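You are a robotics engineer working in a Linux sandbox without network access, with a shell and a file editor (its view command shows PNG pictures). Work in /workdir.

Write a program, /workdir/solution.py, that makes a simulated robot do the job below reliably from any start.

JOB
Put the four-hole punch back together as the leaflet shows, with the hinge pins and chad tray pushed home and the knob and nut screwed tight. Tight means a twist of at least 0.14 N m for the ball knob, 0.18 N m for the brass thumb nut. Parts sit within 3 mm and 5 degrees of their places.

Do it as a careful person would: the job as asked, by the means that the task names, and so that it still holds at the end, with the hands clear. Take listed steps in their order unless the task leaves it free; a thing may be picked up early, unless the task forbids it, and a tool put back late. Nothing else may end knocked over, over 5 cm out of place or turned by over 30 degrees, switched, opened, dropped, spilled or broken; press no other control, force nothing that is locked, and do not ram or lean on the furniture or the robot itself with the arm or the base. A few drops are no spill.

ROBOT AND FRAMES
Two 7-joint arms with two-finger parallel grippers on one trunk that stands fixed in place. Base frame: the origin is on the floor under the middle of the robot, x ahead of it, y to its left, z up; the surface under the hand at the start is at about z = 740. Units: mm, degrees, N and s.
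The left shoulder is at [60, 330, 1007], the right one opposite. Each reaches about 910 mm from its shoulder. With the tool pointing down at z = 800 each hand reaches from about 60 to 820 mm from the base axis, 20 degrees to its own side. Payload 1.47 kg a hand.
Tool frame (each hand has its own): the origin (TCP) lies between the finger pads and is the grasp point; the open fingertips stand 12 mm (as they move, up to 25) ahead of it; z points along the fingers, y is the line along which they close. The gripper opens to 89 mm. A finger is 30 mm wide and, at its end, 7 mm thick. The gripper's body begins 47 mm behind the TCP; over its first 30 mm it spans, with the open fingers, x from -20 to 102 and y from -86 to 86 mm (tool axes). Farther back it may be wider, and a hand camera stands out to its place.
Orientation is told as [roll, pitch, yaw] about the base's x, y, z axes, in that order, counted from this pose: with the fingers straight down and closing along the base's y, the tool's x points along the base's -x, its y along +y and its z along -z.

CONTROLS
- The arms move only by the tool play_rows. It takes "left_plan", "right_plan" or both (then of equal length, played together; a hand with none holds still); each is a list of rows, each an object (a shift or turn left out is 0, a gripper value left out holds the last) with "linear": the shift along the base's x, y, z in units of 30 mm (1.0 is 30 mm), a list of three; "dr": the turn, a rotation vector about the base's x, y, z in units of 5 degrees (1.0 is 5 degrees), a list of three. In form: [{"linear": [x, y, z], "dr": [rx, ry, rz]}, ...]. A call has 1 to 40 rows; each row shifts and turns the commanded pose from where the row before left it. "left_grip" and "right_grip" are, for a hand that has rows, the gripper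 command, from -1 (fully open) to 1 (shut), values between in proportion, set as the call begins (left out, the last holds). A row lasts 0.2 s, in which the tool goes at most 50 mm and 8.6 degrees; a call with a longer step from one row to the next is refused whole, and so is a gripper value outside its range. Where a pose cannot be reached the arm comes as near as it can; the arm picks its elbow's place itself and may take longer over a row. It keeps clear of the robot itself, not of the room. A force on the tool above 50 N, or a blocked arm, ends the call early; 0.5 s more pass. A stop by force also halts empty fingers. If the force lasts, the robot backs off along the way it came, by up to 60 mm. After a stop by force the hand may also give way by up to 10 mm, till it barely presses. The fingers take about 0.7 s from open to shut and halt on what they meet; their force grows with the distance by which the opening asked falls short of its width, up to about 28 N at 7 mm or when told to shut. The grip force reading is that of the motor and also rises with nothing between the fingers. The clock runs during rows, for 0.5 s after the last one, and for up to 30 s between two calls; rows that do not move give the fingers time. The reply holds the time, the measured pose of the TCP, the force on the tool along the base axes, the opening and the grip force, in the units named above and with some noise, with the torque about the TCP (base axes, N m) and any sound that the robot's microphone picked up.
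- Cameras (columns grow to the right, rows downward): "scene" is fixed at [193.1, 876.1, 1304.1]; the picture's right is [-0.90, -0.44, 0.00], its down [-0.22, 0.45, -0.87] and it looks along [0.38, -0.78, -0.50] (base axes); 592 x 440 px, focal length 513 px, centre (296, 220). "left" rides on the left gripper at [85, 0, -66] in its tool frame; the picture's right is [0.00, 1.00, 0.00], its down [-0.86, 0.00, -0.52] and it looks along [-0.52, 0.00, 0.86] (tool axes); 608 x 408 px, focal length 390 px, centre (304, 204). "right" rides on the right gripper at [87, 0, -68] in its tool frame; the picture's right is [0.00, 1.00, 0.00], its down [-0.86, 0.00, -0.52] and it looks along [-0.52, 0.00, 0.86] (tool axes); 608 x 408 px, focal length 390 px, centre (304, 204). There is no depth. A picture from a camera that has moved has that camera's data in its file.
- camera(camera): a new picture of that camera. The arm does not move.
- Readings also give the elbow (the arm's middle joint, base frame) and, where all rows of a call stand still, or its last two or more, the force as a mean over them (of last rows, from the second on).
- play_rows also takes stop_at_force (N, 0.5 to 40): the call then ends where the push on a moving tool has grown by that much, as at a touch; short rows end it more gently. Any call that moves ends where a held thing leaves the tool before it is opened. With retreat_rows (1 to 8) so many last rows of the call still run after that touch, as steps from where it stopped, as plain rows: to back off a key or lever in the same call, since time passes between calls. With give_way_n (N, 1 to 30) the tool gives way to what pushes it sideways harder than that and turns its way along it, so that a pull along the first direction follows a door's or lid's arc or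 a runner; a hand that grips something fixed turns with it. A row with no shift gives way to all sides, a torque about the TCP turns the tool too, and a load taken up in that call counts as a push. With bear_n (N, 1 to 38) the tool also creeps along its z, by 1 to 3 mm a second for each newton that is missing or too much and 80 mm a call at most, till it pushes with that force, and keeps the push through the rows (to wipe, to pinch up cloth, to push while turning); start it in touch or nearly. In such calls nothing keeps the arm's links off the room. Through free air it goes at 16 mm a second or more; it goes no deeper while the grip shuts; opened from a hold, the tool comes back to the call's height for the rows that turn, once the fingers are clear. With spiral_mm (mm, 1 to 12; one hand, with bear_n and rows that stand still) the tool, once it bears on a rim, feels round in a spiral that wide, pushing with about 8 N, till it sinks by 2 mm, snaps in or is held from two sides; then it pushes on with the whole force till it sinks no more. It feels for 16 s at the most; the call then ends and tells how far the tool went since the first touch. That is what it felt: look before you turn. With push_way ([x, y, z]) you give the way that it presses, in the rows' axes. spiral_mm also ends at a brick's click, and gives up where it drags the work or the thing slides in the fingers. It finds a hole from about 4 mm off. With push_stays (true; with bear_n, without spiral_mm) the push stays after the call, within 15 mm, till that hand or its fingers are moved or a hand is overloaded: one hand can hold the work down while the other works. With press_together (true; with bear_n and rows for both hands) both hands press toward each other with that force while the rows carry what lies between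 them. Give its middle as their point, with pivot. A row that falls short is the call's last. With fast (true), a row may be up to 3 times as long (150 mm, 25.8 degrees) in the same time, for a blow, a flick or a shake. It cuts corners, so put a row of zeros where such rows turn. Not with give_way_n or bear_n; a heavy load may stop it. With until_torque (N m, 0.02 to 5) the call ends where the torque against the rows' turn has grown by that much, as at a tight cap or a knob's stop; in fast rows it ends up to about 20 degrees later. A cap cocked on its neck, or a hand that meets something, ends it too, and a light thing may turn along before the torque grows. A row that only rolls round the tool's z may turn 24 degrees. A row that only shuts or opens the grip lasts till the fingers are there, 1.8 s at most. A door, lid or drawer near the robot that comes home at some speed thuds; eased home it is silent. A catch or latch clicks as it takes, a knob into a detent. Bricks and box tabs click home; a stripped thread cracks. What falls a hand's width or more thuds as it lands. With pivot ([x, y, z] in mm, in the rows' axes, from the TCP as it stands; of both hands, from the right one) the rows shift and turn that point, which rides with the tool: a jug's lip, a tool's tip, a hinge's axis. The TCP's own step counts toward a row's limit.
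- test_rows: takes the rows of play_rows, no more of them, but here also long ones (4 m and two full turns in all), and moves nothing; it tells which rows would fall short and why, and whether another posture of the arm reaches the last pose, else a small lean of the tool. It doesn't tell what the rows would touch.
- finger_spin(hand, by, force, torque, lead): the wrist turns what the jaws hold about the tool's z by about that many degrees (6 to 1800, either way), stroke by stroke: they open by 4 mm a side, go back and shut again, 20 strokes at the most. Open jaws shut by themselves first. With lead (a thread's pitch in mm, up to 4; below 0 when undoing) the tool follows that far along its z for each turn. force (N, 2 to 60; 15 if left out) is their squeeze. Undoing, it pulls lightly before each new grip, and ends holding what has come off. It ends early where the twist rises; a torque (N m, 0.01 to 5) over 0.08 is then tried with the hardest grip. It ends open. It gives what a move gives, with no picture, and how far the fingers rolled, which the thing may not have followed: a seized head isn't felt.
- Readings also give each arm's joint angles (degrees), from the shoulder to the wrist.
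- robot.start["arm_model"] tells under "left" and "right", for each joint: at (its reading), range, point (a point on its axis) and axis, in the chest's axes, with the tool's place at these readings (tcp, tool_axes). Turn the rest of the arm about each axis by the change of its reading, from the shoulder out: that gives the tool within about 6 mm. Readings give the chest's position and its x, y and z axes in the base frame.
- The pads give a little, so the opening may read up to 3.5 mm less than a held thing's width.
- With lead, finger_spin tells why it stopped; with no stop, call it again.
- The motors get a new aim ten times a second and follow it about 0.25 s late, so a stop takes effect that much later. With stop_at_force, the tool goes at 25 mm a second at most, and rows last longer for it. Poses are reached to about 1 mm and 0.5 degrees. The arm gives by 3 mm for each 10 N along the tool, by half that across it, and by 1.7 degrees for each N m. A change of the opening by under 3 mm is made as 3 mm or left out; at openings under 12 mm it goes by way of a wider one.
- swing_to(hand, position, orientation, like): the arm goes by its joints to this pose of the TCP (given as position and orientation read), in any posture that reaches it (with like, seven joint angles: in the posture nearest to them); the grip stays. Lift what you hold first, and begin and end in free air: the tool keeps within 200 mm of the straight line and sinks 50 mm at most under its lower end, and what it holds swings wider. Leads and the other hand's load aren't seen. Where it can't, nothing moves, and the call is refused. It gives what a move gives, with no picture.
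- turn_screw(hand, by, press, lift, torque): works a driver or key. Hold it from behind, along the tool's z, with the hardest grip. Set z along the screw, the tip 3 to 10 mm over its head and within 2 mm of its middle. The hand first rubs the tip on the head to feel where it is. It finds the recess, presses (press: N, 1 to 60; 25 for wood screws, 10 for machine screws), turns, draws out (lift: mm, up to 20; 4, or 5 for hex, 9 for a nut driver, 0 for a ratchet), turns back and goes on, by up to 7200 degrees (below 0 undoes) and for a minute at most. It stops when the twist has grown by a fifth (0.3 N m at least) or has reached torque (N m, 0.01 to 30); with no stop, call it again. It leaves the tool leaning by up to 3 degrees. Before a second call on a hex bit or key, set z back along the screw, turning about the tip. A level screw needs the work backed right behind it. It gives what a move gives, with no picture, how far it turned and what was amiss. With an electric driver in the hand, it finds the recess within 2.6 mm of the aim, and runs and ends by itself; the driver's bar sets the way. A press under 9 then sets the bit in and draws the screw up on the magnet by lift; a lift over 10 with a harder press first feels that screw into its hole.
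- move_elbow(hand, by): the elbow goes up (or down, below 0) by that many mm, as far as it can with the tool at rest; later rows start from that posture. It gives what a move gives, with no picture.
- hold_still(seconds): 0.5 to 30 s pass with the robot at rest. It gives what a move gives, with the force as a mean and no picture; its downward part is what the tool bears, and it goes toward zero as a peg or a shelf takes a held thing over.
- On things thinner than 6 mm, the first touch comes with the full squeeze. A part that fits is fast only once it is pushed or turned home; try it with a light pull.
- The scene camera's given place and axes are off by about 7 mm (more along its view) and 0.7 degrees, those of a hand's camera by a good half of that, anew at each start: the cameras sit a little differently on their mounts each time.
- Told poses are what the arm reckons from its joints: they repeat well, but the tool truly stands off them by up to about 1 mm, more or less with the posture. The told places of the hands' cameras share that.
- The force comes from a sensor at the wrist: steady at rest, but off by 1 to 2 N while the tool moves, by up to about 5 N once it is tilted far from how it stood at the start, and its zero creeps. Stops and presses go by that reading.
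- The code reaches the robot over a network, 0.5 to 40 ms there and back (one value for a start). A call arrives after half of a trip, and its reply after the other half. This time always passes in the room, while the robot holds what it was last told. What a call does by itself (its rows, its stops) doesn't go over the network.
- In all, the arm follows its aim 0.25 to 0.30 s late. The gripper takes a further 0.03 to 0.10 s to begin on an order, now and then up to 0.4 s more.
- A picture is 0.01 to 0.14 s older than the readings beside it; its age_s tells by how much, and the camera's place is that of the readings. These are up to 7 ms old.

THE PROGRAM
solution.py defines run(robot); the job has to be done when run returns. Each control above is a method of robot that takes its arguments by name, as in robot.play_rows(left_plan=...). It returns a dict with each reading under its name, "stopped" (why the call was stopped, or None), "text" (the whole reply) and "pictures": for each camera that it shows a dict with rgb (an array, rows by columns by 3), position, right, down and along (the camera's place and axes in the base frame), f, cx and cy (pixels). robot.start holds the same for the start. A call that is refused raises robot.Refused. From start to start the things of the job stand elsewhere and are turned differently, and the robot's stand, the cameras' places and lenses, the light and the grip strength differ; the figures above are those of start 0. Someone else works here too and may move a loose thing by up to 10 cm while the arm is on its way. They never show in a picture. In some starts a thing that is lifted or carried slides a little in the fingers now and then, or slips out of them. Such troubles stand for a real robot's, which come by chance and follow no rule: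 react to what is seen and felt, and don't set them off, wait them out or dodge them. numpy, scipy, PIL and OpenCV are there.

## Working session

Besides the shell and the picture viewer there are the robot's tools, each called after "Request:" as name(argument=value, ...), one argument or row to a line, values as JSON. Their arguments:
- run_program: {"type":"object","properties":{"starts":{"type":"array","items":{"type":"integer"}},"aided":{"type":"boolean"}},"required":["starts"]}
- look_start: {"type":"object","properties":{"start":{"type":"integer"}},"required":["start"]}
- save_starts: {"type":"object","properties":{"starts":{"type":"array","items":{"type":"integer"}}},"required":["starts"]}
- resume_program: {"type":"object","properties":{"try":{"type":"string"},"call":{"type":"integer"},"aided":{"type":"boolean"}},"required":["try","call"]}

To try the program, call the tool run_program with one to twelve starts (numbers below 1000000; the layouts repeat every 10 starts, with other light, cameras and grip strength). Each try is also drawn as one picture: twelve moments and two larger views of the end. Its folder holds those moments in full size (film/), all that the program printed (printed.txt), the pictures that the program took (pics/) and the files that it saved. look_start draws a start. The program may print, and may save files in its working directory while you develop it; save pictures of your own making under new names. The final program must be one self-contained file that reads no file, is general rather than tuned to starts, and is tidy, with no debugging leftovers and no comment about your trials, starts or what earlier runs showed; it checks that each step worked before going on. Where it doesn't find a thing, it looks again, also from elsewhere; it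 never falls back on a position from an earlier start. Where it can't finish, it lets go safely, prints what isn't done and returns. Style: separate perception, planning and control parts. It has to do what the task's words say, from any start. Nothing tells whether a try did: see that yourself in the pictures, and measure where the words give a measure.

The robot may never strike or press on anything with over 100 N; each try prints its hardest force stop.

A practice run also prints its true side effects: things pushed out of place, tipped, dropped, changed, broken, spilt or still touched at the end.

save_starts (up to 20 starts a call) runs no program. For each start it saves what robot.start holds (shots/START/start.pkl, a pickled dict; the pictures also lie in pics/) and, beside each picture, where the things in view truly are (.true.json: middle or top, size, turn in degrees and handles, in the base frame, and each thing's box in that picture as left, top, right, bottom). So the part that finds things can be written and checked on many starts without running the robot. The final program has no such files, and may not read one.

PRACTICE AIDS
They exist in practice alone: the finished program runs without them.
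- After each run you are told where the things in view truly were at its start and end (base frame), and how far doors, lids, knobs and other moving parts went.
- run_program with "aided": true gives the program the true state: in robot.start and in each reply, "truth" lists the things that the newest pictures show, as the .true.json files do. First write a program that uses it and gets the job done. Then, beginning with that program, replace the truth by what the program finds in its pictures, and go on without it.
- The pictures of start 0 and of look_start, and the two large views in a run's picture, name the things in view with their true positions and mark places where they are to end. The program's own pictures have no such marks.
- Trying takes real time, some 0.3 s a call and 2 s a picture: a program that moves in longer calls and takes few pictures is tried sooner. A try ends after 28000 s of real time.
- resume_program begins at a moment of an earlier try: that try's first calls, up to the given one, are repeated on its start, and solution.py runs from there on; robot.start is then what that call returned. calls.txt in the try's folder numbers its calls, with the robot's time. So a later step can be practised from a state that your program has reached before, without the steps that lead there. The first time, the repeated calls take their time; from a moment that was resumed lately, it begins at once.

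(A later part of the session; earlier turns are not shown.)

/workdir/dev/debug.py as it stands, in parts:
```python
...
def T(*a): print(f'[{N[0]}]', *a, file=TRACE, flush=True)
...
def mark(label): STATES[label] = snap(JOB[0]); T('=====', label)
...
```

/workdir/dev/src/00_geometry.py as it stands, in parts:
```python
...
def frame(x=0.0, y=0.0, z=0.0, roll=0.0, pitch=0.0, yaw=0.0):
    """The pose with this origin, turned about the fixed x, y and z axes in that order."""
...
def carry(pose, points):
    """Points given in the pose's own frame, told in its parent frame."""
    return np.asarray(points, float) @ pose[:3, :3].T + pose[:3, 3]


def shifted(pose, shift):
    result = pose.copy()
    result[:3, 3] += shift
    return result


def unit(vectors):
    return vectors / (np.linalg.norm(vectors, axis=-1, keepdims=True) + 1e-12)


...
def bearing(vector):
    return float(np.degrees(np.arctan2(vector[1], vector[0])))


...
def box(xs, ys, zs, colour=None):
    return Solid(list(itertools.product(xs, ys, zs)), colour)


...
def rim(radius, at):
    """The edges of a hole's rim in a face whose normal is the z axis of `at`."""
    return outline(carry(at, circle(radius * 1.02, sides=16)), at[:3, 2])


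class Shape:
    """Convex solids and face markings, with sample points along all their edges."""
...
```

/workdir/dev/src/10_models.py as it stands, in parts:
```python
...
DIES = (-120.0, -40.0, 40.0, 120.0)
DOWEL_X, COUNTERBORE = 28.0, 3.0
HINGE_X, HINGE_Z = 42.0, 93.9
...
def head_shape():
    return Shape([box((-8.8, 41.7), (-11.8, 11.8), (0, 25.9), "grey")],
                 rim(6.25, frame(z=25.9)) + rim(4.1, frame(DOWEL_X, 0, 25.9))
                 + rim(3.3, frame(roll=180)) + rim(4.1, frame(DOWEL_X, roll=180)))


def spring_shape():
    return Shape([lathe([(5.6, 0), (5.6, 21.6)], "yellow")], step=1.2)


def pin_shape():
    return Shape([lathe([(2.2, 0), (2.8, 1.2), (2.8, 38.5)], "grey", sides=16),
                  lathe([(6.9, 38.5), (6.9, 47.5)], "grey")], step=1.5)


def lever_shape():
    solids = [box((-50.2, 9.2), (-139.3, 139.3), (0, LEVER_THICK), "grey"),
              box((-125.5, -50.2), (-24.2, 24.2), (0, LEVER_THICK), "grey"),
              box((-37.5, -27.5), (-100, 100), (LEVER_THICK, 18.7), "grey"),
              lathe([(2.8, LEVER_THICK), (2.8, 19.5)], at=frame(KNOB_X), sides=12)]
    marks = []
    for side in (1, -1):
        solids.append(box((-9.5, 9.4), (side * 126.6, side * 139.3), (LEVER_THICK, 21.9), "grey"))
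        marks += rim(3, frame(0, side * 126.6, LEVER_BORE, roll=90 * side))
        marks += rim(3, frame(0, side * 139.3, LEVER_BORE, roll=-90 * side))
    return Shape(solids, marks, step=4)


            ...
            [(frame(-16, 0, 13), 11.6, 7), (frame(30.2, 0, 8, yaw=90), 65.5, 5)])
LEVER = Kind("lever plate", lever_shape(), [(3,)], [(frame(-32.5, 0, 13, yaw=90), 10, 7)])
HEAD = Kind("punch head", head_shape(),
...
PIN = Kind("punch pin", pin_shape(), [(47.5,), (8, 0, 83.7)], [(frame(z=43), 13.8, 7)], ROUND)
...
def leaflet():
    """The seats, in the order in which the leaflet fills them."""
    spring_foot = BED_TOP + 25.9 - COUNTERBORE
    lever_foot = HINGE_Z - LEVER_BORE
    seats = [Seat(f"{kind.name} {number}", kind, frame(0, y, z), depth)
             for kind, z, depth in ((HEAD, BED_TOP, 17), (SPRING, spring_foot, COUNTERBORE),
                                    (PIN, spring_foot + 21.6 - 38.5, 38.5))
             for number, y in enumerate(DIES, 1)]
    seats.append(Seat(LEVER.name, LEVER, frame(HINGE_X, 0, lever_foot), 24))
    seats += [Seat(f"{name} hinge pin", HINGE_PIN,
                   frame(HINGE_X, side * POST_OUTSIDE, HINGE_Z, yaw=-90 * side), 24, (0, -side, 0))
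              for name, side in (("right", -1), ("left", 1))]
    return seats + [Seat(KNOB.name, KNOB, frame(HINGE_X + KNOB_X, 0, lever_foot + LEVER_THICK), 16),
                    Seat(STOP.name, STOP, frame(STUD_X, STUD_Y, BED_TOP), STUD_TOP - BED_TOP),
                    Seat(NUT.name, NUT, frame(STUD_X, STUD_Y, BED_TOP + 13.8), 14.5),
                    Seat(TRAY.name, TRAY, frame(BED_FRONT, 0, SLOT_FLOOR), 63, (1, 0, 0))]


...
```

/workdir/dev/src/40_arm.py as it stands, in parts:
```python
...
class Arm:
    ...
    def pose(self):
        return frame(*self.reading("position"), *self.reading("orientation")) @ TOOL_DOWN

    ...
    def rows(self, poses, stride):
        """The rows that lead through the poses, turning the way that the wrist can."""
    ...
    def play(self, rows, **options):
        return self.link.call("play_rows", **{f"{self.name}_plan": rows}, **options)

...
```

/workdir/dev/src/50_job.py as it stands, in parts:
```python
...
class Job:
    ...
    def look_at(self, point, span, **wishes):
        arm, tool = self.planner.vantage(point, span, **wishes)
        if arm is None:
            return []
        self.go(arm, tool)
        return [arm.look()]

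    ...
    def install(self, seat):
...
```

```bash
cd /workdir/dev; cat src/40_arm.py src/50_job.py build.py debug.py m1.py lab.py mont.py
```

```text
# ======================================================================================
# Control: the arms
# ======================================================================================

class Trouble(Exception):
    """A step did not work as meant."""


class Link:
    """The robot's controls, with its newest readings."""

    def __init__(self, robot):
        self.robot = robot
        self.readings = robot.start

    def call(self, control, **arguments):
        try:
            reply = getattr(self.robot, control)(**arguments)
        except self.robot.Refused as refusal:
            raise Trouble(f"{control} was refused: {refusal}") from refusal
        if "left_position" in reply:
            self.readings = reply
        return reply


class Arm:
    """One arm with its gripper and camera. `aim` is the pose that it is told to hold."""

    def __init__(self, link, name):
        self.link, self.name = link, name
        start = link.robot.start
        shoulder = np.add(start["arm_model"][name]["point"][0], start["chest position"])
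        self.reach = Reach(shoulder)
        self.camera = Camera(start["pictures"][name], self.pose)
        self.aim, self.readings_of_aim = self.pose, 1
        self.load = self.held = None
        self.parked = False

    def reading(self, what):
        return self.link.readings[f"{self.name}_{what}"]

    @property
    def pose(self):
        return frame(*self.reading("position"), *self.reading("orientation")) @ TOOL_DOWN

    @property
    def force(self):
        return np.array(self.reading("force"), float)

    @property
    def opening(self):
        return float(self.reading("width"))

    @property
    def last_joint(self):
        return self.reading("joint angles")[6]

    def look(self):
        reply = self.link.call("camera", camera=self.name)
        return View(reply["pictures"][self.name], self.camera, self.opening)

    def rows(self, poses, stride):
        """The rows that lead through the poses, turning the way that the wrist can."""
        rows, last = [], self.aim
        for pose in self.reach.path(self.aim, self.last_joint, poses, stride):
            rows.append({"linear": ((pose[:3, 3] - last[:3, 3]) / 30).tolist(),
                         "dr": (turn_between(last, pose) / 5).tolist()})
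            last = pose
        return rows

    def play(self, rows, **options):
        return self.link.call("play_rows", **{f"{self.name}_plan": rows}, **options)

    def move(self, *poses, stride=40.0, rest=1):
        """Goes through free air by way of the poses, and rests for so many rows."""
        rows = self.rows(poses, stride) + [{}] * rest
        for start in range(0, len(rows), 40):
            reply = self.play(rows[start:start + 40])
            if reply["stopped"]:
                self.aim, self.readings_of_aim = self.pose, 0
                raise Trouble(f"the {self.name} arm was stopped: {reply['stopped']}")
        self.note_aim(poses[-1])

    def note_aim(self, meant):
        """Updates the aim from where the unloaded tool has come to rest."""
        shift, turn = self.pose[:3, 3] - meant[:3, 3], turn_between(meant, self.pose)
        if np.linalg.norm(shift) > 1.8 or np.linalg.norm(turn) > 1.0:
            self.readings_of_aim = 0
        self.readings_of_aim += 1
        share = max(1 / self.readings_of_aim, 0.25)
        self.aim = shifted(meant, share * shift)
        self.aim[:3, :3] = Rotation.from_rotvec(share * turn, True).as_matrix() @ meant[:3, :3]

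    def open_to(self, opening):
        self.play([{}], **{f"{self.name}_grip": float(np.clip(1 - opening / 44.6, -1, 1))})

    def feel(self, goal, force, stride):
        """Goes toward the goal till something pushes back with that force; tells if it did."""
        rows = self.rows([goal], stride)
        for start in range(0, len(rows), 40):
            if self.play(rows[start:start + 40], stop_at_force=force)["stopped"]:
                self.aim, self.readings_of_aim = self.pose, 0
                return True
        self.note_aim(goal)
        return False


# ======================================================================================
# Control: the job
# ======================================================================================

class Job:
    def __init__(self, robot):
        self.link = Link(robot)
        self.arms = [Arm(self.link, name) for name in ("right", "left")]
        self.scene = self.planner = None

    # ---- moving about

    def go(self, arm, pose, rest=2):
        for other in self.arms:
            if other is not arm:
                self.park(other)
        self.travel(arm, pose, rest)

    def travel(self, arm, pose, rest):
        poses = self.planner.route(arm, pose) if self.planner else [pose]
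        if poses is None:
            raise Trouble(f"the {arm.name} hand has no clear way")
        arm.parked = False
        arm.move(*poses, rest=rest)

    def park(self, arm):
        if not arm.parked:
            side = arm.reach.side
            self.travel(arm, tool_pose((330, 480 * side, 1050), 60 * side), 0)
            arm.parked = True

    def look_at(self, point, span, **wishes):
        arm, tool = self.planner.vantage(point, span, **wishes)
        if arm is None:
            return []
        self.go(arm, tool)
        return [arm.look()]

    # ---- getting to know the table

    def explore(self):
        views, bed_views = [], []
        for arm in self.arms:
            side = arm.reach.side
            self.go(arm, tool_pose((420, 100 * side, 1040), 0, 15))
            views.append(arm.look())
            views[-1].learn_table()
            if self.scene is None:
                self.find_bed(arm, views[-1:])
            bed = self.scene.bed.pose
            for y, span, yaw, pitch in ((60, 330, 0, 5), (80, 260, 50, 10), (90, 240, 0, -15)):
                bed_views += self.look_at(carry(bed, (0, side * y, 30)), span, pitch=pitch,
                                          yaw=side * yaw, arms=[arm])
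            for x, y in ((-170, 110), (0, 200), (100, 290), (90, 450), (-170, 400)):
                views += self.look_at(carry(bed, (x, side * y, 0)), 400, arms=[arm])
        bed = calibrate(bed_views, BED.shape, self.scene.bed.pose)
        self.scene = Scene(Thing(BED, bed, BED.rests[0]))
        self.planner = Planner(self.scene, self.arms)
        self.scene.update(views + bed_views[::3], bed[:3, 3], np.array([380, 660]))

    def find_bed(self, arm, views):
        chart = Chart(views, USUAL_TABLE, np.array([550, 0]), np.array([350, 700]))
        found = sorted(chart.candidates(BED, 0.3), key=first)
        bed = found[-1][1]
        if bed.pose[0, 0] < 0:
            bed.pose = bed.spot @ frame(yaw=180) @ bed.rest.pose
        self.scene = Scene(bed)
        self.scene.things.append(Thing(STAND, bed.pose @ frame(60)))
        self.planner = Planner(self.scene, self.arms)

    # ---- handling a part

    def fetch(self, seat):
        goal = self.planner.goal_of(seat)
        things = sorted(self.scene.loose(seat.kind), key=lambda thing: thing.centre[1])
        thing = things[0]
        plan = self.planner.transfer(thing, goal)
        if plan is None:
            raise Trouble("no way to carry it")
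        self.pick(thing, plan)
        return plan

    def pick(self, thing, plan):
        arm = plan.arm
        offset = inverse(thing.pose) @ plan.pick
        self.go(arm, shifted(plan.pick, (120 if thing.kind.large else 55) * UP))
        arm.open_to(plan.opening)
        self.scene.settle(thing, [arm.look()])
        if thing.score < 0.25:
            raise Trouble("it is not where it was")
        tool = thing.pose @ offset
        arm.move(shifted(tool, 22 * UP))
        if arm.feel(tool, 5, 4):
            raise Trouble("the fingers met something")
        before = arm.pose
        arm.open_to(0)
        if not -4 < arm.opening - plan.grasp.width < 2:
            raise Trouble("the fingers missed it")
        self.scene.things.remove(thing)
        arm.load = thing
        arm.held = shifted(plan.grasp.held, (inverse(before) @ tool)[:3, 3] * [1, 0, 1])
        arm.move(shifted(arm.aim, 30 * UP), stride=12, rest=0)

    def sight(self, arm):
        view, scene, load = arm.look(), self.scene, arm.load
        load.pose = view.tool @ arm.held
        scene.move_bed(fit(BED.shape, scene.bed.pose, [view], (1, 1, 0.5, 0, 0, 0.5),
                           scene.near(scene.bed) + [load], frame(*load.centre)))
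        pads = view.tool @ frame(z=fingertip(arm.opening) - 7)
        load.pose = fit(load.shape, load.pose, [view], (1, 1, 0.05, 0.1, 0.1, 0.1),
                        scene.near(load), pads)
        arm.held = inverse(view.tool) @ load.pose

    def install(self, seat):
        plan = self.fetch(seat)
        arm, goal = plan.arm, self.planner.goal_of(seat)
        twin = inverse(goal.pose) @ plan.put @ plan.grasp.held
        self.go(arm, shifted(plan.put, goal.back))
        self.sight(arm)
        goal = self.planner.goal_of(seat)
        tool = goal.pose @ twin @ inverse(arm.held)
        arm.move(shifted(tool, unit(goal.back) * (seat.depth + 3)), rest=2)
        self.insert(arm, seat, tool, goal)

    def insert(self, arm, seat, tool, goal):
        way = -unit(goal.back)
        arm.feel(shifted(tool, 3 * way), 4, 1.2)
        short = (tool[:3, 3] - arm.pose[:3, 3]) @ way
        print(seat.name, "short", round(short, 1))
        arm.look()
        arm.open_to(arm.opening + RELEASE_PLAY + 1)
        thing, arm.load = arm.load, None
        thing.pose, thing.place, thing.rest = goal.pose, seat.place, None
        self.scene.things.append(thing)
        arm.move(shifted(arm.aim, 40 * UP), stride=15, rest=2)
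        arm.look()


"""build.py final | build.py MAIN.py [RUN LABEL]"""
import sys,glob,pickle,base64
src=''.join(open(f).read() for f in sorted(glob.glob('/workdir/dev/src/*.py')))
if sys.argv[1]!='final':
    st=None
    if len(sys.argv)>2:
        st=pickle.load(open(glob.glob(f'/workdir/runs/{sys.argv[2]}*')[0]+'/states.pkl','rb'))[sys.argv[3]]; print('resume at call',st['n']); st=base64.b64encode(pickle.dumps(st)).decode()
    src+=open('/workdir/dev/debug.py').read()+f'STATE={st!r}\n'+open(sys.argv[1]).read()
open('/workdir/solution.py','w').write(src.rstrip('\n')+'\n'); compile(src,'s','exec')


# ---------------------------------------------------------------- development harness
import pickle, base64, time, traceback
np.set_printoptions(precision=2, suppress=True, linewidth=200)
N = [0]; VLOG = []; STATES = {}; TRACE = open('trace.txt', 'w')
def T(*a): print(f'[{N[0]}]', *a, file=TRACE, flush=True)
def six(M): return np.r_[M[:3, 3], Rotation.from_matrix(M[:3, :3]).as_euler('xyz', degrees=True)]
KINDS = {k.name: k for k in LARGE_KINDS + SMALL_KINDS}
_call = Link.call
def call(self, control, **a):
    r = _call(self, control, **a); N[0] += 1
    h = a.get('hand') or a.get('camera') or ('left' if 'left_plan' in a else 'right')
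    if control == 'camera':
        VLOG.append(dict(n=N[0], cam=h, pic={k: v for k, v in r['pictures'][h].items() if k != 'rgb'}, opening=self.readings[h + '_width'], truth=r.get('truth'), state=snap(JOB[0])))
    else:
        extra = {k: v for k, v in r.items() if not k.startswith(('left_', 'right_', 'chest', 'left joints', 'right joints')) and k not in ('t', 'text', 'pictures', 'truth') and v}
        T(r.get('t'), control[:6], h[0], len(a.get(h + '_plan', [])), {k: v for k, v in a.items() if not k.endswith('plan')} or '', r[h + '_position'], r[h + '_orientation'], 'F', r[h + '_force'], 'M', r[h + '_moment'], 'w', r[h + '_width'], r[h + '_finger_force'], 'j7', r[h + '_joint angles'][6], 'el', r[h + '_elbow'][2], extra or '')
    return r
Link.call = call
def snap(job):
    th = lambda t: (t.kind.name, t.pose.copy(), t.kind.rests.index(t.rest) if t.rest else None, t.place, t.score, None if t.kind.name in KINDS else t.shape.corners)
    sc = job.scene
    return dict(n=N[0], things=sc and [th(t) for t in sc.things], outline=sc and sc.table_outline, table=sc and sc.table,
                arms=[dict({k: v for k, v in vars(a).items() if k not in ('link', 'reach', 'camera', 'load')}, shoulder=a.reach.shoulder, cam=dict(vars(a.camera)), load=a.load and th(a.load)) for a in job.arms])
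def restore(robot, st):
    def th(n, p, r, place, score, corners):
        k = KINDS.get(n) or Kind(n, Shape([Solid(corners)], step=8), [])
        t = Thing(k, p, None if r is None else k.rests[r]); t.place = place; t.score = score; return t
    job = Job.__new__(Job); job.link = robot and Link(robot); job.arms = []
    for d in st['arms']:
        d = dict(d); a = Arm.__new__(Arm); a.link = job.link; a.reach = Reach(d.pop('shoulder')); a.camera = Camera.__new__(Camera); vars(a.camera).update(d.pop('cam'))
        vars(a).update(d); a.load = a.load and th(*a.load); job.arms.append(a)
    things = [th(*t) for t in st['things']]; job.scene = sc = Scene(things[0]); sc.things = things; sc.table_outline = st['outline']; sc.table = st['table']
    sc.fences = [t for t in things if t.kind.name not in KINDS]; job.planner = Planner(sc, job.arms); N[0] = st['n']
    return job
def wrap_method(cls, name, before=None, after=None):
    f = getattr(cls, name)
    def g(self, *a, **k):
        x = before and before(self, *a, **k); t = time.process_time(); r = f(self, *a, **k)
        if after: after(self, x, r, time.process_time() - t, *a, **k)
        return r
    setattr(cls, name, g)
JOB = [None]
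def mark(label): STATES[label] = snap(JOB[0]); T('=====', label)
wrap_method(Job, 'install', lambda j, seat: mark(seat.name))
wrap_method(Planner, 'transfer', None, lambda p, x, r, t, th, *a, **k: T('transfer', th.kind.name, th.centre, '%.1fs' % t, r and (r.arm.name, round(r.cost, 1), tool_angles(r.pick), tool_angles(r.put), r.grasp.held[:3, 3])))
wrap_method(Job, 'sight', lambda j, a, *r, **k: (j.scene.bed.pose, a.held), lambda j, x, r, t, a, *q, **k: T('sight bed', six(inverse(x[0]) @ j.scene.bed.pose), 'held', a.held[:3, 3] - x[1][:3, 3], turn_between(x[1], a.held)))
wrap_method(Scene, 'settle', lambda s, th, v: th.pose, lambda s, x, r, t, th, v: len(v) == 1 and T('settle', th.kind.name, six(inverse(x) @ th.pose), round(th.score, 2)))
def run(robot):
    try:
        if STATE: JOB[0] = restore(robot, pickle.loads(base64.b64decode(STATE)))
        else: JOB[0] = Job(robot)
        main(JOB[0])
    except Exception: print(traceback.format_exc()[-900:])
    finally:
        pickle.dump(VLOG, open('views.pkl', 'wb')); pickle.dump(STATES, open('states.pkl', 'wb'))
def main(job):
    job.explore()
    for seat in leaflet()[:13]: job.install(seat)
    mark('end')
import sys,pickle,glob,time,os
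for f in sorted(glob.glob('/workdir/dev/src/*.py')): exec(compile(open(f).read(),f,'exec'))
from PIL import Image
np.set_printoptions(precision=2,suppress=True,linewidth=170)
def rundir(s): return sorted(glob.glob(f'/workdir/runs/*_start{s}'))[-1] if isinstance(s,int) else '/workdir/runs/'+s
def load(s):
    d=rundir(s); L=pickle.load(open(d+'/log.pkl','rb')); C={}; V=[]
    for l in L:
        h=l['cam']; st=l['state']
        if h not in C: C[h]=Camera(l['pic'],frame(*st[h+'_position'],*st[h+'_orientation'])@TOOL_DOWN)
        v=View(l['pic'],C[h],st[h+'_width']); v.tag=l.get('tag'); v.hand=h; V.append(v)
    for i in ((5,15) if len(V)==20 else (28,36)): V[i].learn_table()
    S=pickle.load(open(d+'/start.pkl','rb')) if os.path.exists(d+'/start.pkl') else None
    return C,V,S
def true_bed(S):
    t=[t for t in S['truth'] if t['name']=='punch bed'][0]
    return frame(*t['centre'][:2],t['foot_top_z'][0],yaw=t['yaw']+90)@frame(-5.5)
def tile(ims,cols,out='/workdir/pics/m.png'):
    cols=min(cols,len(ims))
    while len(ims)%cols: ims.append(ims[0]*0)
    Image.fromarray(np.vstack([np.hstack(ims[i:i+cols]) for i in range(0,len(ims),cols)])).save(out)
def overlay(items,size=300,cols=6,out='/workdir/pics/m.png',masked=True,gam=.7,pad=20):
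    ims=[]
    for shape,pose,v in items:
        p,px,n=visible_edges(shape,pose,v,masked=masked)
        if not len(px): continue
        c=(px.min(0)+px.max(0))/2; s=size/(np.ptp(px,axis=0).max()+pad)
        M=np.array([[-s,0,size/2+s*c[0]],[0,-s,size/2+s*c[1]]])
        im=cv2.warpAffine((255*(v.rgb/255.)**gam).astype(np.uint8),M,(size,size),flags=cv2.INTER_CUBIC)
        for q in px@M[:,:2].T+M[:,2]: cv2.circle(im,(int(q[0]*8),int(q[1]*8)),5,(0,255,0),-1,cv2.LINE_AA,3)
        ims.append(im)
    tile(ims,cols,out)
def fitdims(name,make,dims,pose,views,spread=(9,9,0.01,0,0,9),ds=3,reaches=(6,5,4,3,2,2,1.5,1.5),per=0.15):
    keys=list(dims); d0=np.array([dims[k] for k in keys],float); n=len(keys); val=np.zeros(6+n+3*len(views))
    mk=lambda v:make(**dict(zip(keys,d0+v[6:6+n])))
    P=lambda v,i:shifted(frame(*pose[:3,3])@frame(*v[:6])@frame(*-pose[:3,3])@pose,v[6+n+3*i:9+n+3*i] if i is not None else 0)
    from scipy.spatial import cKDTree
    for r in reaches:
        sh=mk(val); ms=[Matches(sh,P(val,i),v,r) for i,v in enumerate(views)]
        D=[]
        for k in range(n):
            v2=val.copy(); v2[6+k]+=1e-3; s2=mk(v2); t=cKDTree(s2.points)
            D.append([np.clip((s2.points[t.query(m.points)[1]]-m.points)/1e-3,-3,3) for m in ms])
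        base=[m.points.copy() for m in ms]; v0=val.copy()
        def err(v):
            o=[]
            for i,m in enumerate(ms):
                m.points=base[i]+sum(D[k][i]*(v[6+k]-v0[6+k]) for k in range(n)); o.append(m.errors(P(v,i)))
            return np.concatenate(o)
        val=solve(err,np.concatenate([m.weights for m in ms]),val,np.r_[spread,[ds]*n,[per]*3*len(views)],.7*r)
    T=P(val,None); print(name,T[:3,3],round(bearing(T[:,0]),2),{k:round(float(x),2) for k,x in zip(keys,d0+val[6:6+n])},'res',np.median(abs(err(val))).round(2))
    fitdims.per=val[6+n:].reshape(-1,3); fitdims.dims=d0+val[6:6+n]
    return [(mk(val),P(val,i),v) for i,v in enumerate(views)]
def loadcal(s,f='cal1.pkl'):
    C,V,S=load(s); val=pickle.load(open('/workdir/dev/'+f,'rb'))[s]
    for k,c in enumerate(C.values()): c.correction=frame(*val[6+6*k:12+6*k])
    return C,V,S,(true_bed(S) if S else np.eye(4))@frame(*val[:6])
class FakeArm:
    def __init__(s,n,cam):
        k=1 if n=='left' else -1; s.name=n; s.reach=Reach(np.array([60,330*k,1007.])); s.load=None; s.parked=True; s.aim=s.pose=tool_pose([330,k*480,1050],k*60); s.camera=cam; s.opening=89; s.last_joint=-140
def loadscene(s):
    C,V,S,bed=loadcal(s); T,o=pickle.load(open(f'/workdir/dev/scene{s}.pkl','rb')); K={k.name:k for k in LARGE_KINDS+SMALL_KINDS}
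    th=[Thing(K[n],p,K[n].rests[r]) if n in K else Thing(Kind(n,Shape([Solid(r)],step=8),[]),p) for n,p,r in T]
    sc=Scene(th[0]); sc.things=th; sc.table_outline=o; sc.fences=[t for t in th if not t.rest]
    return sc,Planner(sc,[FakeArm(n,C[n]) for n in('left','right')])
_src=open('/workdir/dev/debug.py').read(); N=[0]; KINDS={k.name:k for k in LARGE_KINDS+SMALL_KINDS}
exec(_src[_src.index('def restore'):_src.index('def wrap_method')]); exec(_src[_src.index('def six'):_src.index('KINDS =')])
class Run:
    """Run('009').at(n) -> (view, job before the picture); after(n) -> job at the next picture"""
    def __init__(s,name): s.dir=glob.glob(f'/workdir/runs/{name}*')[0]; s.L={l['n']:l for l in pickle.load(open(s.dir+'/views.pkl','rb'))}; s.ns=sorted(s.L)
    def job(s,n): return restore(None,s.L[n]['state'])
    def after(s,n): return s.job(s.ns[min(s.ns.index(n)+1,len(s.ns)-1)])
    def view(s,n,job=None):
        l=s.L[n]; job=job or s.job(s.ns[-1]); a=[a for a in job.arms if a.name==l['cam']][0]
        if not hasattr(s,'files'): s.files=sorted([f for f in glob.glob(s.dir+'/pics/*.png') if not os.path.basename(f).startswith('000')],key=lambda f:int(os.path.basename(f).split('_')[0]))
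        v=View(dict(l['pic'],rgb=np.array(Image.open(s.files[s.ns.index(n)]).convert('RGB'))),a.camera,l['opening']); v.arm=a; v.truth=l['truth']; v.n=n; return v
    def at(s,n): j=s.job(n); return s.view(n,j),j
def crop(v,point,half,size=300,items=(),gam=.75):
    c=v.project(point); s=size/(2*half*v.scale(point)); M=np.array([[-s,0,size/2+s*c[0]],[0,-s,size/2+s*c[1]]])
    im=cv2.warpAffine((255*(v.rgb/255.)**gam).astype(np.uint8),M,(size,size),flags=cv2.INTER_CUBIC)
    for k,(sh,p,*o) in enumerate(items):
        for q in visible_edges(sh,p,v,*o)[1]@M[:,:2].T+M[:,2]: cv2.circle(im,(int(q[0]*8),int(q[1]*8)),4,[(0,255,0),(255,0,0),(0,255,255)][k%3],-1,cv2.LINE_AA,3)
    cv2.putText(im,str(getattr(v,'n','')),(2,12),0,.4,(255,255,0)); return im
import sys,glob,numpy as np
from PIL import Image, ImageDraw
def mont(files,out,cols=3,rot=False,scale=1.0,crop=None,gamma=1.0):
    ims=[]
    for f in files:
        im=Image.open(f).convert('RGB')
        if crop: im=im.crop(crop)
        if gamma!=1: im=Image.fromarray((255*(np.array(im)/255.)**gamma).astype(np.uint8))
        if rot: im=im.rotate(180)
        if scale!=1: im=im.resize((int(im.width*scale),int(im.height*scale)),Image.LANCZOS)
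        ImageDraw.Draw(im).text((3,3),f.split('/')[-1],fill=(255,255,0)); ims.append(im)
    w=max(i.width for i in ims);h=max(i.height for i in ims)
    cols=min(cols,len(ims))
    M=Image.new('RGB',(w*cols,h*((len(ims)+cols-1)//cols)))
    for k,i in enumerate(ims): M.paste(i,(k%cols*w,k//cols*h))
    M.save(out)
if __name__=='__main__':
    import argparse
    a=argparse.ArgumentParser(); a.add_argument('files',nargs='+'); a.add_argument('-c',type=int,default=3); a.add_argument('-r',action='store_true'); a.add_argument('-s',type=float,default=1); a.add_argument('-g',type=float,default=1); a.add_argument('--crop'); a.add_argument('-o',default='/workdir/pics/m.png')
    a=a.parse_args(); mont(a.files,a.o,a.c,a.r,a.s,eval(a.crop) if a.crop else None,a.g)
```

View /workdir/start0/pics/000_right.png

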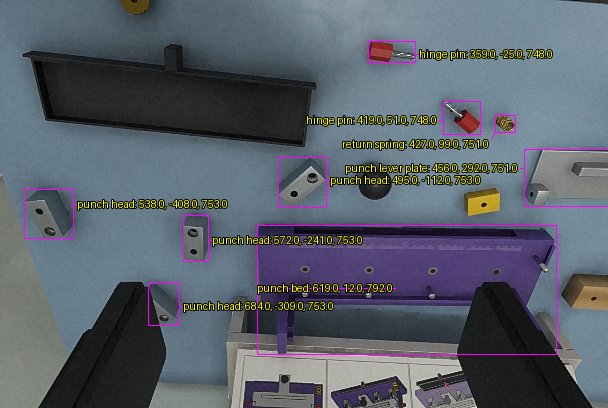

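```bash
cd /workdir; ls runs runs/009_start61 | head -50; sed -n 25,75p runs/009_start61/trace.txt | cut -c1-260; cat start0/pics/000_right.true.json 2>/dev/null | head -c 1500; ls shots | head
```

```text
runs:
002_start0
003_start0
005_start0
006_start0
007_start60
008_start61
008_start62
008_start63
008_start64
008_start65
008_start66
008_start67
008_start68
008_start69
009_start61

runs/009_start61:
calls.txt
film
film.png
pics
printed.txt
solution.py
states.pkl
trace.txt
views.pkl
[41] 73.1 play_r r 1 {'right_grip': 0.11210762331838564} [482.3, -466.4, 828.3] [0.2, -9.8, -126.0] F [0.2, -0.3, -0.3] M [0.03, 0.04, -0.02] w 39.2 0.1 j7 -60.3 el 1286.9 {"right joints allow a turn about the tool's z of": [240.0, -120.0]}
[42] settle punch head [ 0.36 -0.58  0.    0.    0.    0.11] 0.65
[43] 74.1 play_r r 2  [481.0, -466.2, 794.8] [0.0, -10.0, -126.0] F [0.3, 0.0, -0.2] M [0.0, 0.05, -0.01] w 39.2 0.0 j7 -59.6 el 1278.9 {"right joints allow a turn about the tool's z of": [280.0, -120.0]}
[44] 75.9 play_r r 6 {'stop_at_force': 5} [481.5, -466.5, 772.8] [0.0, -9.9, -126.0] F [0.3, 0.0, -0.2] M [-0.01, 0.05, -0.01] w 39.2 0.1 j7 -59.1 el 1272.0 {"right joints allow a turn about the tool's z of": [280.0, -150.0]}
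[45] 76.8 play_r r 1 {'right_grip': 1.0} [481.4, -466.5, 772.8] [0.0, -9.9, -126.0] F [0.1, 0.0, -0.4] M [0.0, 0.03, 0.0] w 24.0 27.9 j7 -59.2 el 1272.0 {"right joints allow a turn about the tool's z of": [280.0, -150.0]}
[46] 78.0 play_r r 3  [481.3, -466.8, 802.6] [0.0, -9.9, -126.0] F [0.1, -0.2, -2.0] M [0.04, 0.0, -0.01] w 24.0 28.0 j7 -59.8 el 1281.1 {"right joints allow a turn about the tool's z of": [280.0, -120.0]}
[47] 83.5 play_r r 24  [535.7, -195.9, 823.6] [0.2, -9.9, -1.0] F [0.1, -0.4, -1.8] M [0.05, 0.05, 0.01] w 24.0 27.9 j7 -156.0 el 1282.9 {"right joints allow a turn about the tool's z of": [360.0, -20.0]}
[48] sight bed [ 0.4  -0.04  0.23  0.    0.   -0.04] held [ 0.2  -0.01 -0.  ] [ 0.   -0.01 -0.01]
[49] 84.7 play_r r 3  [536.0, -195.7, 819.0] [0.2, -9.9, -1.0] F [0.0, -0.4, -1.7] M [0.06, 0.03, 0.01] w 24.0 28.4 j7 -155.8 el 1281.0 {"right joints allow a turn about the tool's z of": [360.0, -20.0]}
[50] 86.7 play_r r 20 {'stop_at_force': 4} [536.1, -195.4, 813.6] [0.2, -9.9, -1.0] F [-0.1, -0.4, -1.8] M [0.04, 0.02, 0.01] w 24.0 28.3 j7 -155.5 el 1279.9 {'stopped': "stopped in row 8 (right hand): the force on the tool changed by as much as was asked; the
[52] 87.7 play_r r 1 {'right_grip': 0.2825112107623319} [536.3, -195.4, 814.9] [-0.1, -10.2, -1.0] F [-0.2, -0.3, 0.0] M [0.03, -0.02, 0.01] w 31.6 0.1 j7 -154.6 el 1279.9 {"right joints allow a turn about the tool's z of": [360.0, -60.0]}
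[53] 89.2 play_r r 5  [536.1, -196.0, 854.7] [-0.2, -10.2, -1.0] F [-0.2, -0.3, -0.2] M [0.04, -0.02, 0.01] w 31.6 0.0 j7 -156.5 el 1290.1 {"right joints allow a turn about the tool's z of": [340.0, -20.0]}
[54] ===== punch head 2
[54] transfer punch head [ 564.12 -353.04  755.22] 0.1s ('right', np.float64(2.1), array([0.  , 0.  , 6.99]), array([ 0.  ,  0.  , -1.09]), array([10.  ,  0.  , 31.88]))
[55] 92.8 play_r r 11  [557.7, -354.0, 828.5] [0.2, 0.2, 6.8] F [0.1, -0.5, 0.0] M [0.07, 0.01, 0.0] w 31.6 0.0 j7 -167.3 el 1250.0 {"right joints allow a turn about the tool's z of": [360.0, -20.0]}
[56] 93.7 play_r r 1 {'right_grip': 0.11210762331838564} [557.7, -354.0, 828.6] [0.2, 0.2, 6.8] F [0.2, -0.2, -0.2] M [0.02, 0.03, 0.0] w 39.6 0.1 j7 -167.3 el 1250.0 {"right joints allow a turn about the tool's z of": [360.0, -20.0]}
[57] settle punch head [ 0.19 -0.35  0.    0.    0.    0.15] 0.7
[58] 94.7 play_r r 2  [557.8, -354.4, 795.8] [0.2, 0.2, 7.3] F [-0.2, -0.1, 0.0] M [0.01, -0.02, 0.0] w 39.6 0.1 j7 -165.1 el 1237.8 {"right joints allow a turn about the tool's z of": [360.0, -20.0]}
[59] 96.4 play_r r 6 {'stop_at_force': 5} [557.8, -353.7, 774.8] [0.2, 0.2, 7.3] F [0.1, -0.4, 0.0] M [0.05, 0.02, 0.01] w 39.6 0.0 j7 -163.3 el 1229.0 {"right joints allow a turn about the tool's z of": [360.0, -20.0]}
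[60] 97.4 play_r r 1 {'right_grip': 1.0} [557.8, -353.7, 774.9] [0.1, 0.2, 7.3] F [0.2, -0.1, -0.1] M [-0.02, 0.05, 0.0] w 24.0 28.5 j7 -163.3 el 1229.0 {"right joints allow a turn about the tool's z of": [360.0, -20.0]}
[61] 98.5 play_r r 3  [557.9, -354.0, 804.4] [0.1, 0.2, 7.3] F [0.2, -0.5, -2.0] M [0.07, 0.04, 0.0] w 24.0 27.8 j7 -165.9 el 1240.9 {"right joints allow a turn about the tool's z of": [360.0, -20.0]}
[62] 102.0 play_r r 14  [545.8, -115.8, 825.2] [0.2, 0.0, -1.0] F [0.1, -0.2, -2.1] M [0.03, 0.03, 0.0] w 24.0 27.7 j7 -130.1 el 1227.1 {"right joints allow a turn about the tool's z of": [330.0, -60.0]}
[63] sight bed [ 0.08  0.   -0.11  0.    0.    0.06] held [ 0.11 -0.04 -0.  ] [-0.   -0.    0.01]
[64] 103.2 play_r r 3  [545.8, -116.0, 820.9] [0.2, -0.1, -1.0] F [0.0, -0.6, -1.5] M [0.09, 0.02, 0.0] w 24.0 27.7 j7 -129.8 el 1224.8 {"right joints allow a turn about the tool's z of": [330.0, -60.0]}
[65] 107.8 play_r r 20 {'stop_at_force': 4} [546.1, -115.8, 800.9] [0.1, -0.1, -1.0] F [-0.6, -0.5, 2.1] M [-0.04, 0.03, -0.01] w 24.0 27.5 j7 -128.5 el 1217.0 {"right joints allow a turn about the tool's z of": [360.0, -60.0]}
[67] 108.8 play_r r 1 {'right_grip': 0.2825112107623319} [546.0, -115.7, 798.8] [0.1, -0.1, -1.0] F [-0.2, -0.3, -0.1] M [0.03, -0.03, 0.0] w 31.6 0.0 j7 -128.4 el 1216.1 {"right joints allow a turn about the tool's z of": [360.0, -60.0]}
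[68] 110.3 play_r r 5  [546.4, -115.3, 838.7] [0.1, -0.1, -1.0] F [0.0, -0.1, -0.3] M [0.02, 0.0, 0.0] w 31.6 0.1 j7 -131.0 el 1232.0 {"right joints allow a turn about the tool's z of": [330.0, -60.0]}
[69] ===== punch head 3
[69] transfer punch head [ 353.13 -166.78  755.22] 0.1s ('right', np.float64(1.6), array([   0.  ,    0.  , -104.69]), array([ 0.  ,  0.  , -1.03]), array([10.  ,  0.  , 31.88]))
[70] 114.4 play_r r 17  [354.2, -160.8, 829.8] [0.0, 0.2, -104.6] F [-0.2, -0.2, 0.1] M [0.02, -0.02, 0.0] w 31.6 0.0 j7 -67.5 el 1289.0 {"right joints allow a turn about the tool's z of": [270.0, -120.0]}
[71] 115.3 play_r r 1 {'right_grip': 0.11210762331838564} [354.2, -160.8, 829.8] [0.0, 0.2, -104.6] F [-0.1, -0.2, 0.0] M [0.03, 0.0, 0.0] w 39.6 0.1 j7 -67.5 el 1289.0 {"right joints allow a turn about the tool's z of": [270.0, -120.0]}
[72] settle punch head [ 0.38 -0.23  0.    0.    0.   -0.52] 0.69
[73] 116.3 play_r r 2  [355.0, -161.3, 796.3] [-0.3, -0.2, -105.4] F [-0.1, -0.1, 0.0] M [0.01, -0.01, 0.0] w 39.6 0.0 j7 -61.3 el 1297.1 {"right joints allow a turn about the tool's z of": [270.0, -120.0]}
[74] 118.1 play_r r 6 {'stop_at_force': 5} [354.6, -161.0, 774.4] [-0.3, -0.2, -105.3] F [0.1, -0.2, -0.2] M [0.03, 0.01, -0.01] w 39.6 0.1 j7 -51.1 el 1299.8 {"right joints allow a turn about the tool's z of": [270.0, -130.0]}
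[75] 119.2 play_r r 1 {'right_grip': 1.0} [354.9, -161.3, 774.3] [-0.1, 0.1, -105.4] F [-0.6, -0.2, 0.3] M [0.0, 0.01, 0.0] w 24.0 28.0 j7 -51.5 el 1299.8 {"right joints allow a turn about the tool's z of": [270.0, -130.0]}
[76] 120.4 play_r r 3  [354.7, -161.5, 804.2] [-0.1, 0.1, -105.4] F [0.0, -0.2, -2.1] M [0.04, 0.01, 0.0] w 24.0 27.8 j7 -62.3 el 1297.2 {"right joints allow a turn about the tool's z of": [270.0, -120.0]}
[77] 124.9 play_r r 19  [547.5, -35.8, 825.0] [0.1, 0.2, -1.1] F [-0.1, -0.2, -2.1] M [0.03, 0.0, 0.0] w 24.0 28.1 j7 -122.7 el 1201.3 {"right joints allow a turn about the tool's z of": [360.0, -60.0]}
[78] sight bed [ 0.05 -0.41  0.09  0.    0.   -0.03] held [ 0.04 -0.03 -0.  ] [ 0.01 -0.02 -0.02]
[79] 126.1 play_r r 3  [547.8, -35.7, 820.7] [0.1, 0.2, -1.1] F [-0.3, -0.1, -1.5] M [0.01, -0.02, 0.0] w 24.0 28.0 j7 -122.5 el 1199.0 {"right joints allow a turn about the tool's z of": [360.0, -60.0]}
[80] 130.7 play_r r 20 {'stop_at_force': 4} [548.0, -35.8, 800.2] [0.1, 0.2, -1.1] F [0.4, -0.1, 0.0] M [-0.03, 0.05, 0.0] w 24.0 27.6 j7 -121.7 el 1192.1 {'stopped': "stopped in row 20 (right hand): the force on the tool changed by as much as was asked; the c
[82] 131.6 play_r r 1 {'right_grip': 0.2825112107623319} [547.9, -35.7, 800.2] [0.1, 0.2, -1.1] F [0.1, 0.1, -0.2] M [-0.02, 0.01, 0.0] w 31.6 0.1 j7 -121.7 el 1192.1 {"right joints allow a turn about the tool's z of": [360.0, -60.0]}
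[83] 133.2 play_r r 5  [548.0, -35.8, 840.4] [0.1, 0.2, -1.1] F [-0.2, -0.1, -0.2] M [0.01, -0.03, 0.0] w 31.6 0.1 j7 -123.6 el 1207.0 {"right joints allow a turn about the tool's z of": [330.0, -60.0]}
[84] ===== punch head 4
[84] transfer punch head [ 431.07 -129.07  755.22] 0.8s ('right', np.float64(6.8), array([  0.  , -10.  ,  56.54]), array([ -0.  , -10.  ,  -1.05]), array([ 6.63,  0.  , 29.9 ]))
[85] 142.7 play_r r 40  [423.2, -142.1, 828.0] [0.1, -10.0, 56.4] F [0.1, -0.3, 0.2] M [0.05, 0.01, 0.01] w 31.6 0.1 j7 138.0 el 1302.0 {"right joints allow a turn about the tool's z of": [30.0, -310.0]}
[86] 143.7 play_r r 2  [422.7, -142.2, 827.6] [0.1, -10.0, 56.5] F [-0.2, -0.3, 0.0] M [0.05, -0.02, 0.01] w 31.6 0.1 j7 137.9 el 1302.0 {"right joints allow a turn about the tool's z of": [30.0, -310.0]}
[87] 144.6 play_r r 1 {'right_grip': 0.11210762331838564} [422.8, -142.2, 827.6] [0.1, -10.0, 56.5] F [0.0, -0.2, 0.1] M [0.03, 0.0, 0.01] w 39.6 0.2 j7 137.9 el 1302.0 {"right joints allow a turn about the tool's z of": [30.0, -310.0]}
[88] settle punch head [ 0.82 -0.01  0.    0.    0.   -0.12] 0.65
[89] 145.6 play_r r 2  [423.3, -141.5, 794.0] [0.0, -10.1, 56.5] F [0.2, 0.0, 0.0] M [0.0, 0.03, 0.01] w 39.6 0.0 j7 140.1 el 1296.0 {"right joints allow a turn about the tool's z of": [30.0, -360.0]}
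[90] 147.3 play_r r 6 {'stop_at_force': 5} [423.4, -141.2, 772.9] [0.0, -10.1, 56.5] F [-0.2, 0.0, -0.1] M [-0.01, -0.02, 0.0] w 39.6 0.1 j7 142.1 el 1289.9 {"right joints allow a turn about the tool's z of": [40.0, -360.0]}
[91] 148.5 play_r r 1 {'right_grip': 1.0} [423.5, -141.3, 772.9] [0.0, -10.1, 56.5] F [-0.2, -0.5, 0.8] M [0.02, -0.01, 0.0] w 24.0 27.5 j7 142.0 el 1289.9 {"right joints allow a turn about the tool's z of": [40.0, -360.0]}
0
1
10
12
14
15
16
17
18
19
```

```bash
cd /workdir/dev; python - <<'E'
import re
p='src/10_models.py'; s=open(p).read()
s=s.replace("DOWEL_X, COUNTERBORE = 28.0, 3.0","DOWEL_X, COUNTERBORE = 28.0, 5.0\nHEAD_HEIGHT, SPRING_LENGTH, PIN_SHANK = 26.0, 22.0, 38.3")
s=s.replace('''    return Shape([box((-8.8, 41.7), (-11.8, 11.8), (0, 25.9), "grey")],
                 rim(6.25, frame(z=25.9)) + rim(4.1, frame(DOWEL_X, 0, 25.9))''','''    return Shape([box((-8.8, 41.7), (-11.8, 11.8), (0, HEAD_HEIGHT), "grey")],
                 rim(6.25, frame(z=HEAD_HEIGHT)) + rim(4.1, frame(DOWEL_X, 0, HEAD_HEIGHT))''')
s=s.replace("(5.6, 0), (5.6, 21.6)","(5.6, 0), (5.6, SPRING_LENGTH)")
s=s.replace("(2.8, 38.5)], \"grey\", sides=16","(2.8, PIN_SHANK)], \"grey\", sides=16").replace("(6.9, 38.5), (6.9, 47.5)","(6.9, PIN_SHANK), (6.9, 47.8)")
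s=s.replace("box((-37.5, -27.5), (-100, 100)","box((-38.3, -26.7), (-100, 100)").replace("yaw=90), 10, 7)","yaw=90), 11.8, 7)")
s=s.replace("BED_TOP + 25.9 - COUNTERBORE","BED_TOP + HEAD_HEIGHT - COUNTERBORE").replace("(PIN, spring_foot + 21.6 - 38.5, 38.5)","(PIN, spring_foot + SPRING_LENGTH - PIN_SHANK, PIN_SHANK)")
open(p,'w').write(s)
p='src/40_arm.py'; s=open(p).read()
s=s.replace('''        rows = self.rows([goal], stride)
        for start in range(0, len(rows), 40):
            if self.play(rows[start:start + 40], stop_at_force=force)["stopped"]:
                self.aim, self.readings_of_aim = self.pose, 0
                return True
''','''        rows, way = self.rows([goal], stride), unit(goal[:3, 3] - self.aim[:3, 3])
        for start in range(0, len(rows), 40):
            if self.play(rows[start:start + 40], stop_at_force=force)["stopped"]:
                self.aim = shifted(goal, way * ((self.pose[:3, 3] - goal[:3, 3]) @ way))
                return True
''')
open(p,'w').write(s)
p='debug.py'; s=open(p).read()
s=s.replace("if not k.startswith(('left_', 'right_', 'chest', 'left joints', 'right joints'))","if not k.startswith(('left_', 'right_', 'chest', 'left joints', 'right joints'))")
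open(p,'w').write(s)
E
grep -o "'stopped': .*" ../runs/009_start61/trace.txt | sort | uniq -c | sort -rn | head -3 | cut -c1-600
cat > m2.py <<'E'
def main(job):
    S=leaflet()
    seat=S[12]
    job.install(seat)
    bed=job.scene.bed.pose
    for side in (-1,1):
        for span,pitch in ((170,-25),):
            job.look_at(carry(bed,(42,side*150,94)),span,pitch=pitch,yaw=-side*90+bearing(bed[:3,0]))
            job.look_at(carry(bed,(42,side*127,94)),span,pitch=pitch,yaw=side*90+bearing(bed[:3,0]))
    mark('end')
E
python build.py m2.py 009 'lever plate'; tail -12 ../runs/009_start61/trace.txt | cut -c1-200
```

```text
      2 'stopped': "stopped in row 38 (left hand): the force on the tool changed by as much as was asked; the commanded pose now lies on the row's line, as far along as the tool got", "left joints allow a turn about the tool's z of": [40.0, -360.0], 'stopped in row 38 (left hand)': "the force on the tool changed by as much as was asked; the commanded pose now lies on the row's line, as far along as the tool got"}
      1 'stopped': "stopped in row 8 (right hand): the force on the tool changed by as much as was asked; the commanded pose now lies on the row's line, as far along as the tool got", "right joints allow a turn about the tool's z of": [360.0, -60.0], 'stopped in row 8 (right hand)': "the force on the tool changed by as much as was asked; the commanded pose now lies on the row's line, as far along as the tool got"}
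      1 'stopped': "stopped in row 8 (left hand): the force on the tool changed by as much as was asked; the commanded pose now lies on the row's line, as far along as the tool got", "left joints allow a turn about the tool's z of": [40.0, -360.0], 'stopped in row 8 (left hand)': "the force on the tool changed by as much as was asked; the commanded pose now lies on the row's line, as far along as the tool got"}
resume at call 222
[217] 342.7 play_r l 3  [537.7, 43.1, 876.6] [-0.1, 0.0, -16.2] F [-0.6, 0.0, -0.6] M [0.01, -0.08, 0.0] w 14.0 28.0 j7 -158.7 el 1257.1 {"left joints allow a turn about the tool's z of": [20.0, -360.
[218] 351.0 play_r l 38 {'stop_at_force': 4} [537.9, 43.0, 834.0] [-0.1, 0.0, -16.2] F [-0.4, -0.2, 0.0] M [0.01, -0.05, 0.01] w 14.0 28.0 j7 -157.3 el 1246.0 {'stopped': "stopped in row 38 (left hand
[220] 352.0 play_r l 1 {'left_grip': 0.5067264573991032} [537.8, 43.1, 833.9] [-0.1, 0.0, -16.2] F [-0.3, -0.2, -0.3] M [0.02, -0.04, 0.01] w 21.6 0.1 j7 -157.3 el 1246.0 {"left joints allow a turn ab
[221] 353.5 play_r l 5  [537.4, 43.0, 873.6] [-0.1, 0.0, -16.2] F [-0.7, 0.0, -0.4] M [0.02, -0.1, 0.0] w 21.6 0.1 j7 -158.4 el 1257.0 {"left joints allow a turn about the tool's z of": [20.0, -360.0]
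[222] ===== lever plate
[222] transfer lever plate [361.46 228.1  753.22] 0.3s ('left', np.float64(3.4), array([ 0.  ,  0.  , 91.13]), array([ 0.  ,  0.  , 88.98]), array([ -0.  , -32.5 ,  30.82]))
[223] 358.0 play_r l 18  [387.7, 228.8, 893.2] [0.0, 0.3, 91.1] F [-0.4, 0.2, -0.4] M [-0.01, -0.06, 0.01] w 21.6 0.0 j7 -76.8 el 1299.9 {"left joints allow a turn about the tool's z of": [110.0, -290
[224] 359.0 play_r l 1 {'left_grip': 0.4170403587443946} [387.7, 228.8, 893.2] [0.1, 0.3, 91.1] F [-0.1, 0.3, -0.3] M [-0.04, 0.0, 0.01] w 25.6 0.0 j7 -76.8 el 1299.9 {"left joints allow a turn about 
[225] settle lever plate [-0.35  1.45  0.    0.    0.    0.09] 0.79
[226] 360.4 play_r l 4  [387.2, 230.6, 795.3] [0.0, -0.1, 91.6] F [-0.6, 0.1, -0.4] M [0.0, -0.09, 0.01] w 25.6 0.1 j7 -73.0 el 1303.1 {"left joints allow a turn about the tool's z of": [100.0, -250.0
[227] 362.4 play_r l 6 {'stop_at_force': 5} [387.4, 230.0, 772.6] [0.1, -0.1, 91.1] F [-0.5, 0.1, -0.2] M [-0.01, -0.06, 0.0] w 25.6 0.1 j7 -71.5 el 1300.1 {"left joints allow a turn about the tool's 
[228] 363.3 play_r l 1 {'left_grip': 1.0} [387.2, 230.1, 772.5] [0.1, -0.1, 91.0] F [-1.0, 0.0, 0.1] M [-0.07, -0.04, -0.06] w 12.0 28.2 j7 -71.7 el 1300.1 {"left joints allow a turn about the tool's 
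```

```bash
cd /workdir/dev; python - <<'E'
p='debug.py'; s=open(p).read()
s=s.replace("if not k.startswith(('left_', 'right_', 'chest', 'left joints', 'right joints'))","if not k.startswith(('left_', 'right_', 'chest', 'left joints', 'right joints', 'stopped in'))")
s=s.replace("        T(r.get('t')","        if 'stopped' in extra: extra['stopped'] = extra['stopped'].replace(\"the force on the tool changed by as much as was asked; the commanded pose now lies on the row's line, as far along as the tool got\", 'touch')\n        a = {k: np.round(v, 2).tolist() if isinstance(v, (float, list)) and not k.endswith('plan') else v for k, v in a.items()}\n        T(r.get('t')")
open(p,'w').write(s)
E
python build.py m2.py 009 'lever plate'
```

```text
resume at call 222
```

Request:
resume_program(
  try="009_start61",
  call=222,
  aided=true,
)

```text
start 61: the program ran to its end; ended at 413 s after 25 calls; force stops 0; side effects: none; picture: runs/010_start61/film.png
truly, at the start (base frame, mm): punch bed middle [542.0, -76.0, 795.0], turned -91.0 degrees; punch head middle [431.0, -129.0, 755.0], turned -34.0 degrees; return spring middle [680.0, 228.0, 753.0], turned -112.0 degrees; punch pin middle [462.0, 428.0, 766.0], turned -75.0 degrees; punch head middle [353.0, -167.0, 755.0], turned 165.0 degrees; return spring middle [514.0, 313.0, 753.0], turned -92.0 degrees; punch pin middle [445.0, 1.0, 766.0], turned -131.0 degrees; punch head middle [473.0, -478.0, 755.0], turned 144.0 degrees; return spring middle [743.0, 349.0, 753.0], turned -5.0 degrees; punch pin middle [372.0, 43.0, 766.0], turned 168.0 degrees; punch head middle [564.0, -353.0, 755.0], turned -83.0 degrees; return spring middle [685.0, 294.0, 753.0], turned -140.0 degrees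; punch pin middle [527.0, 167.0, 766.0], turned -122.0 degrees; punch lever plate middle [362.0, 228.0, 754.0], turned -89.0 degrees; hinge pin middle [333.0, -29.0, 750.0], turned -19.0 degrees; hinge pin middle [296.0, -99.0, 750.0], turned 12.0 degrees
truly, at the end (base frame, mm): punch bed middle [542.0, -76.0, 795.0], turned -91.0 degrees; punch head middle [555.0, 44.0, 781.0], turned -90.0 degrees; punch head middle [553.0, -36.0, 781.0], turned -91.0 degrees; return spring middle [536.0, -36.0, 800.0], turned -124.0 degrees; punch pin middle [429.0, -157.0, 748.0], turned -107.0 degrees; punch head middle [550.0, -195.0, 781.0], turned -94.0 degrees; return spring middle [538.0, 44.0, 800.0], turned -7.0 degrees; punch head middle [551.0, -116.0, 781.0], turned -91.0 degrees; punch lever plate middle [506.0, -74.0, 831.0], turned -91.0 degrees; hinge pin middle [333.0, -29.0, 750.0], turned -19.0 degrees; hinge pin middle [296.0, -99.0, 750.0], turned 12.0 degrees; paper stop middle [380.0, -54.0, 749.0], turned -166.0 degrees; chad tray middle [300.0, -353.0, 753.0], turned 86.0 degrees; ball knob middle [288.0, -168.0, 762.0], turned -44.0 degrees; brass thumb nut middle [266.0, 32.0, 750.0], turned 133.0 degrees; four-hole punch leaflet middle [721.0, -86.0, 955.0], turned -95.0 degrees
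lever plate short 20.1
```

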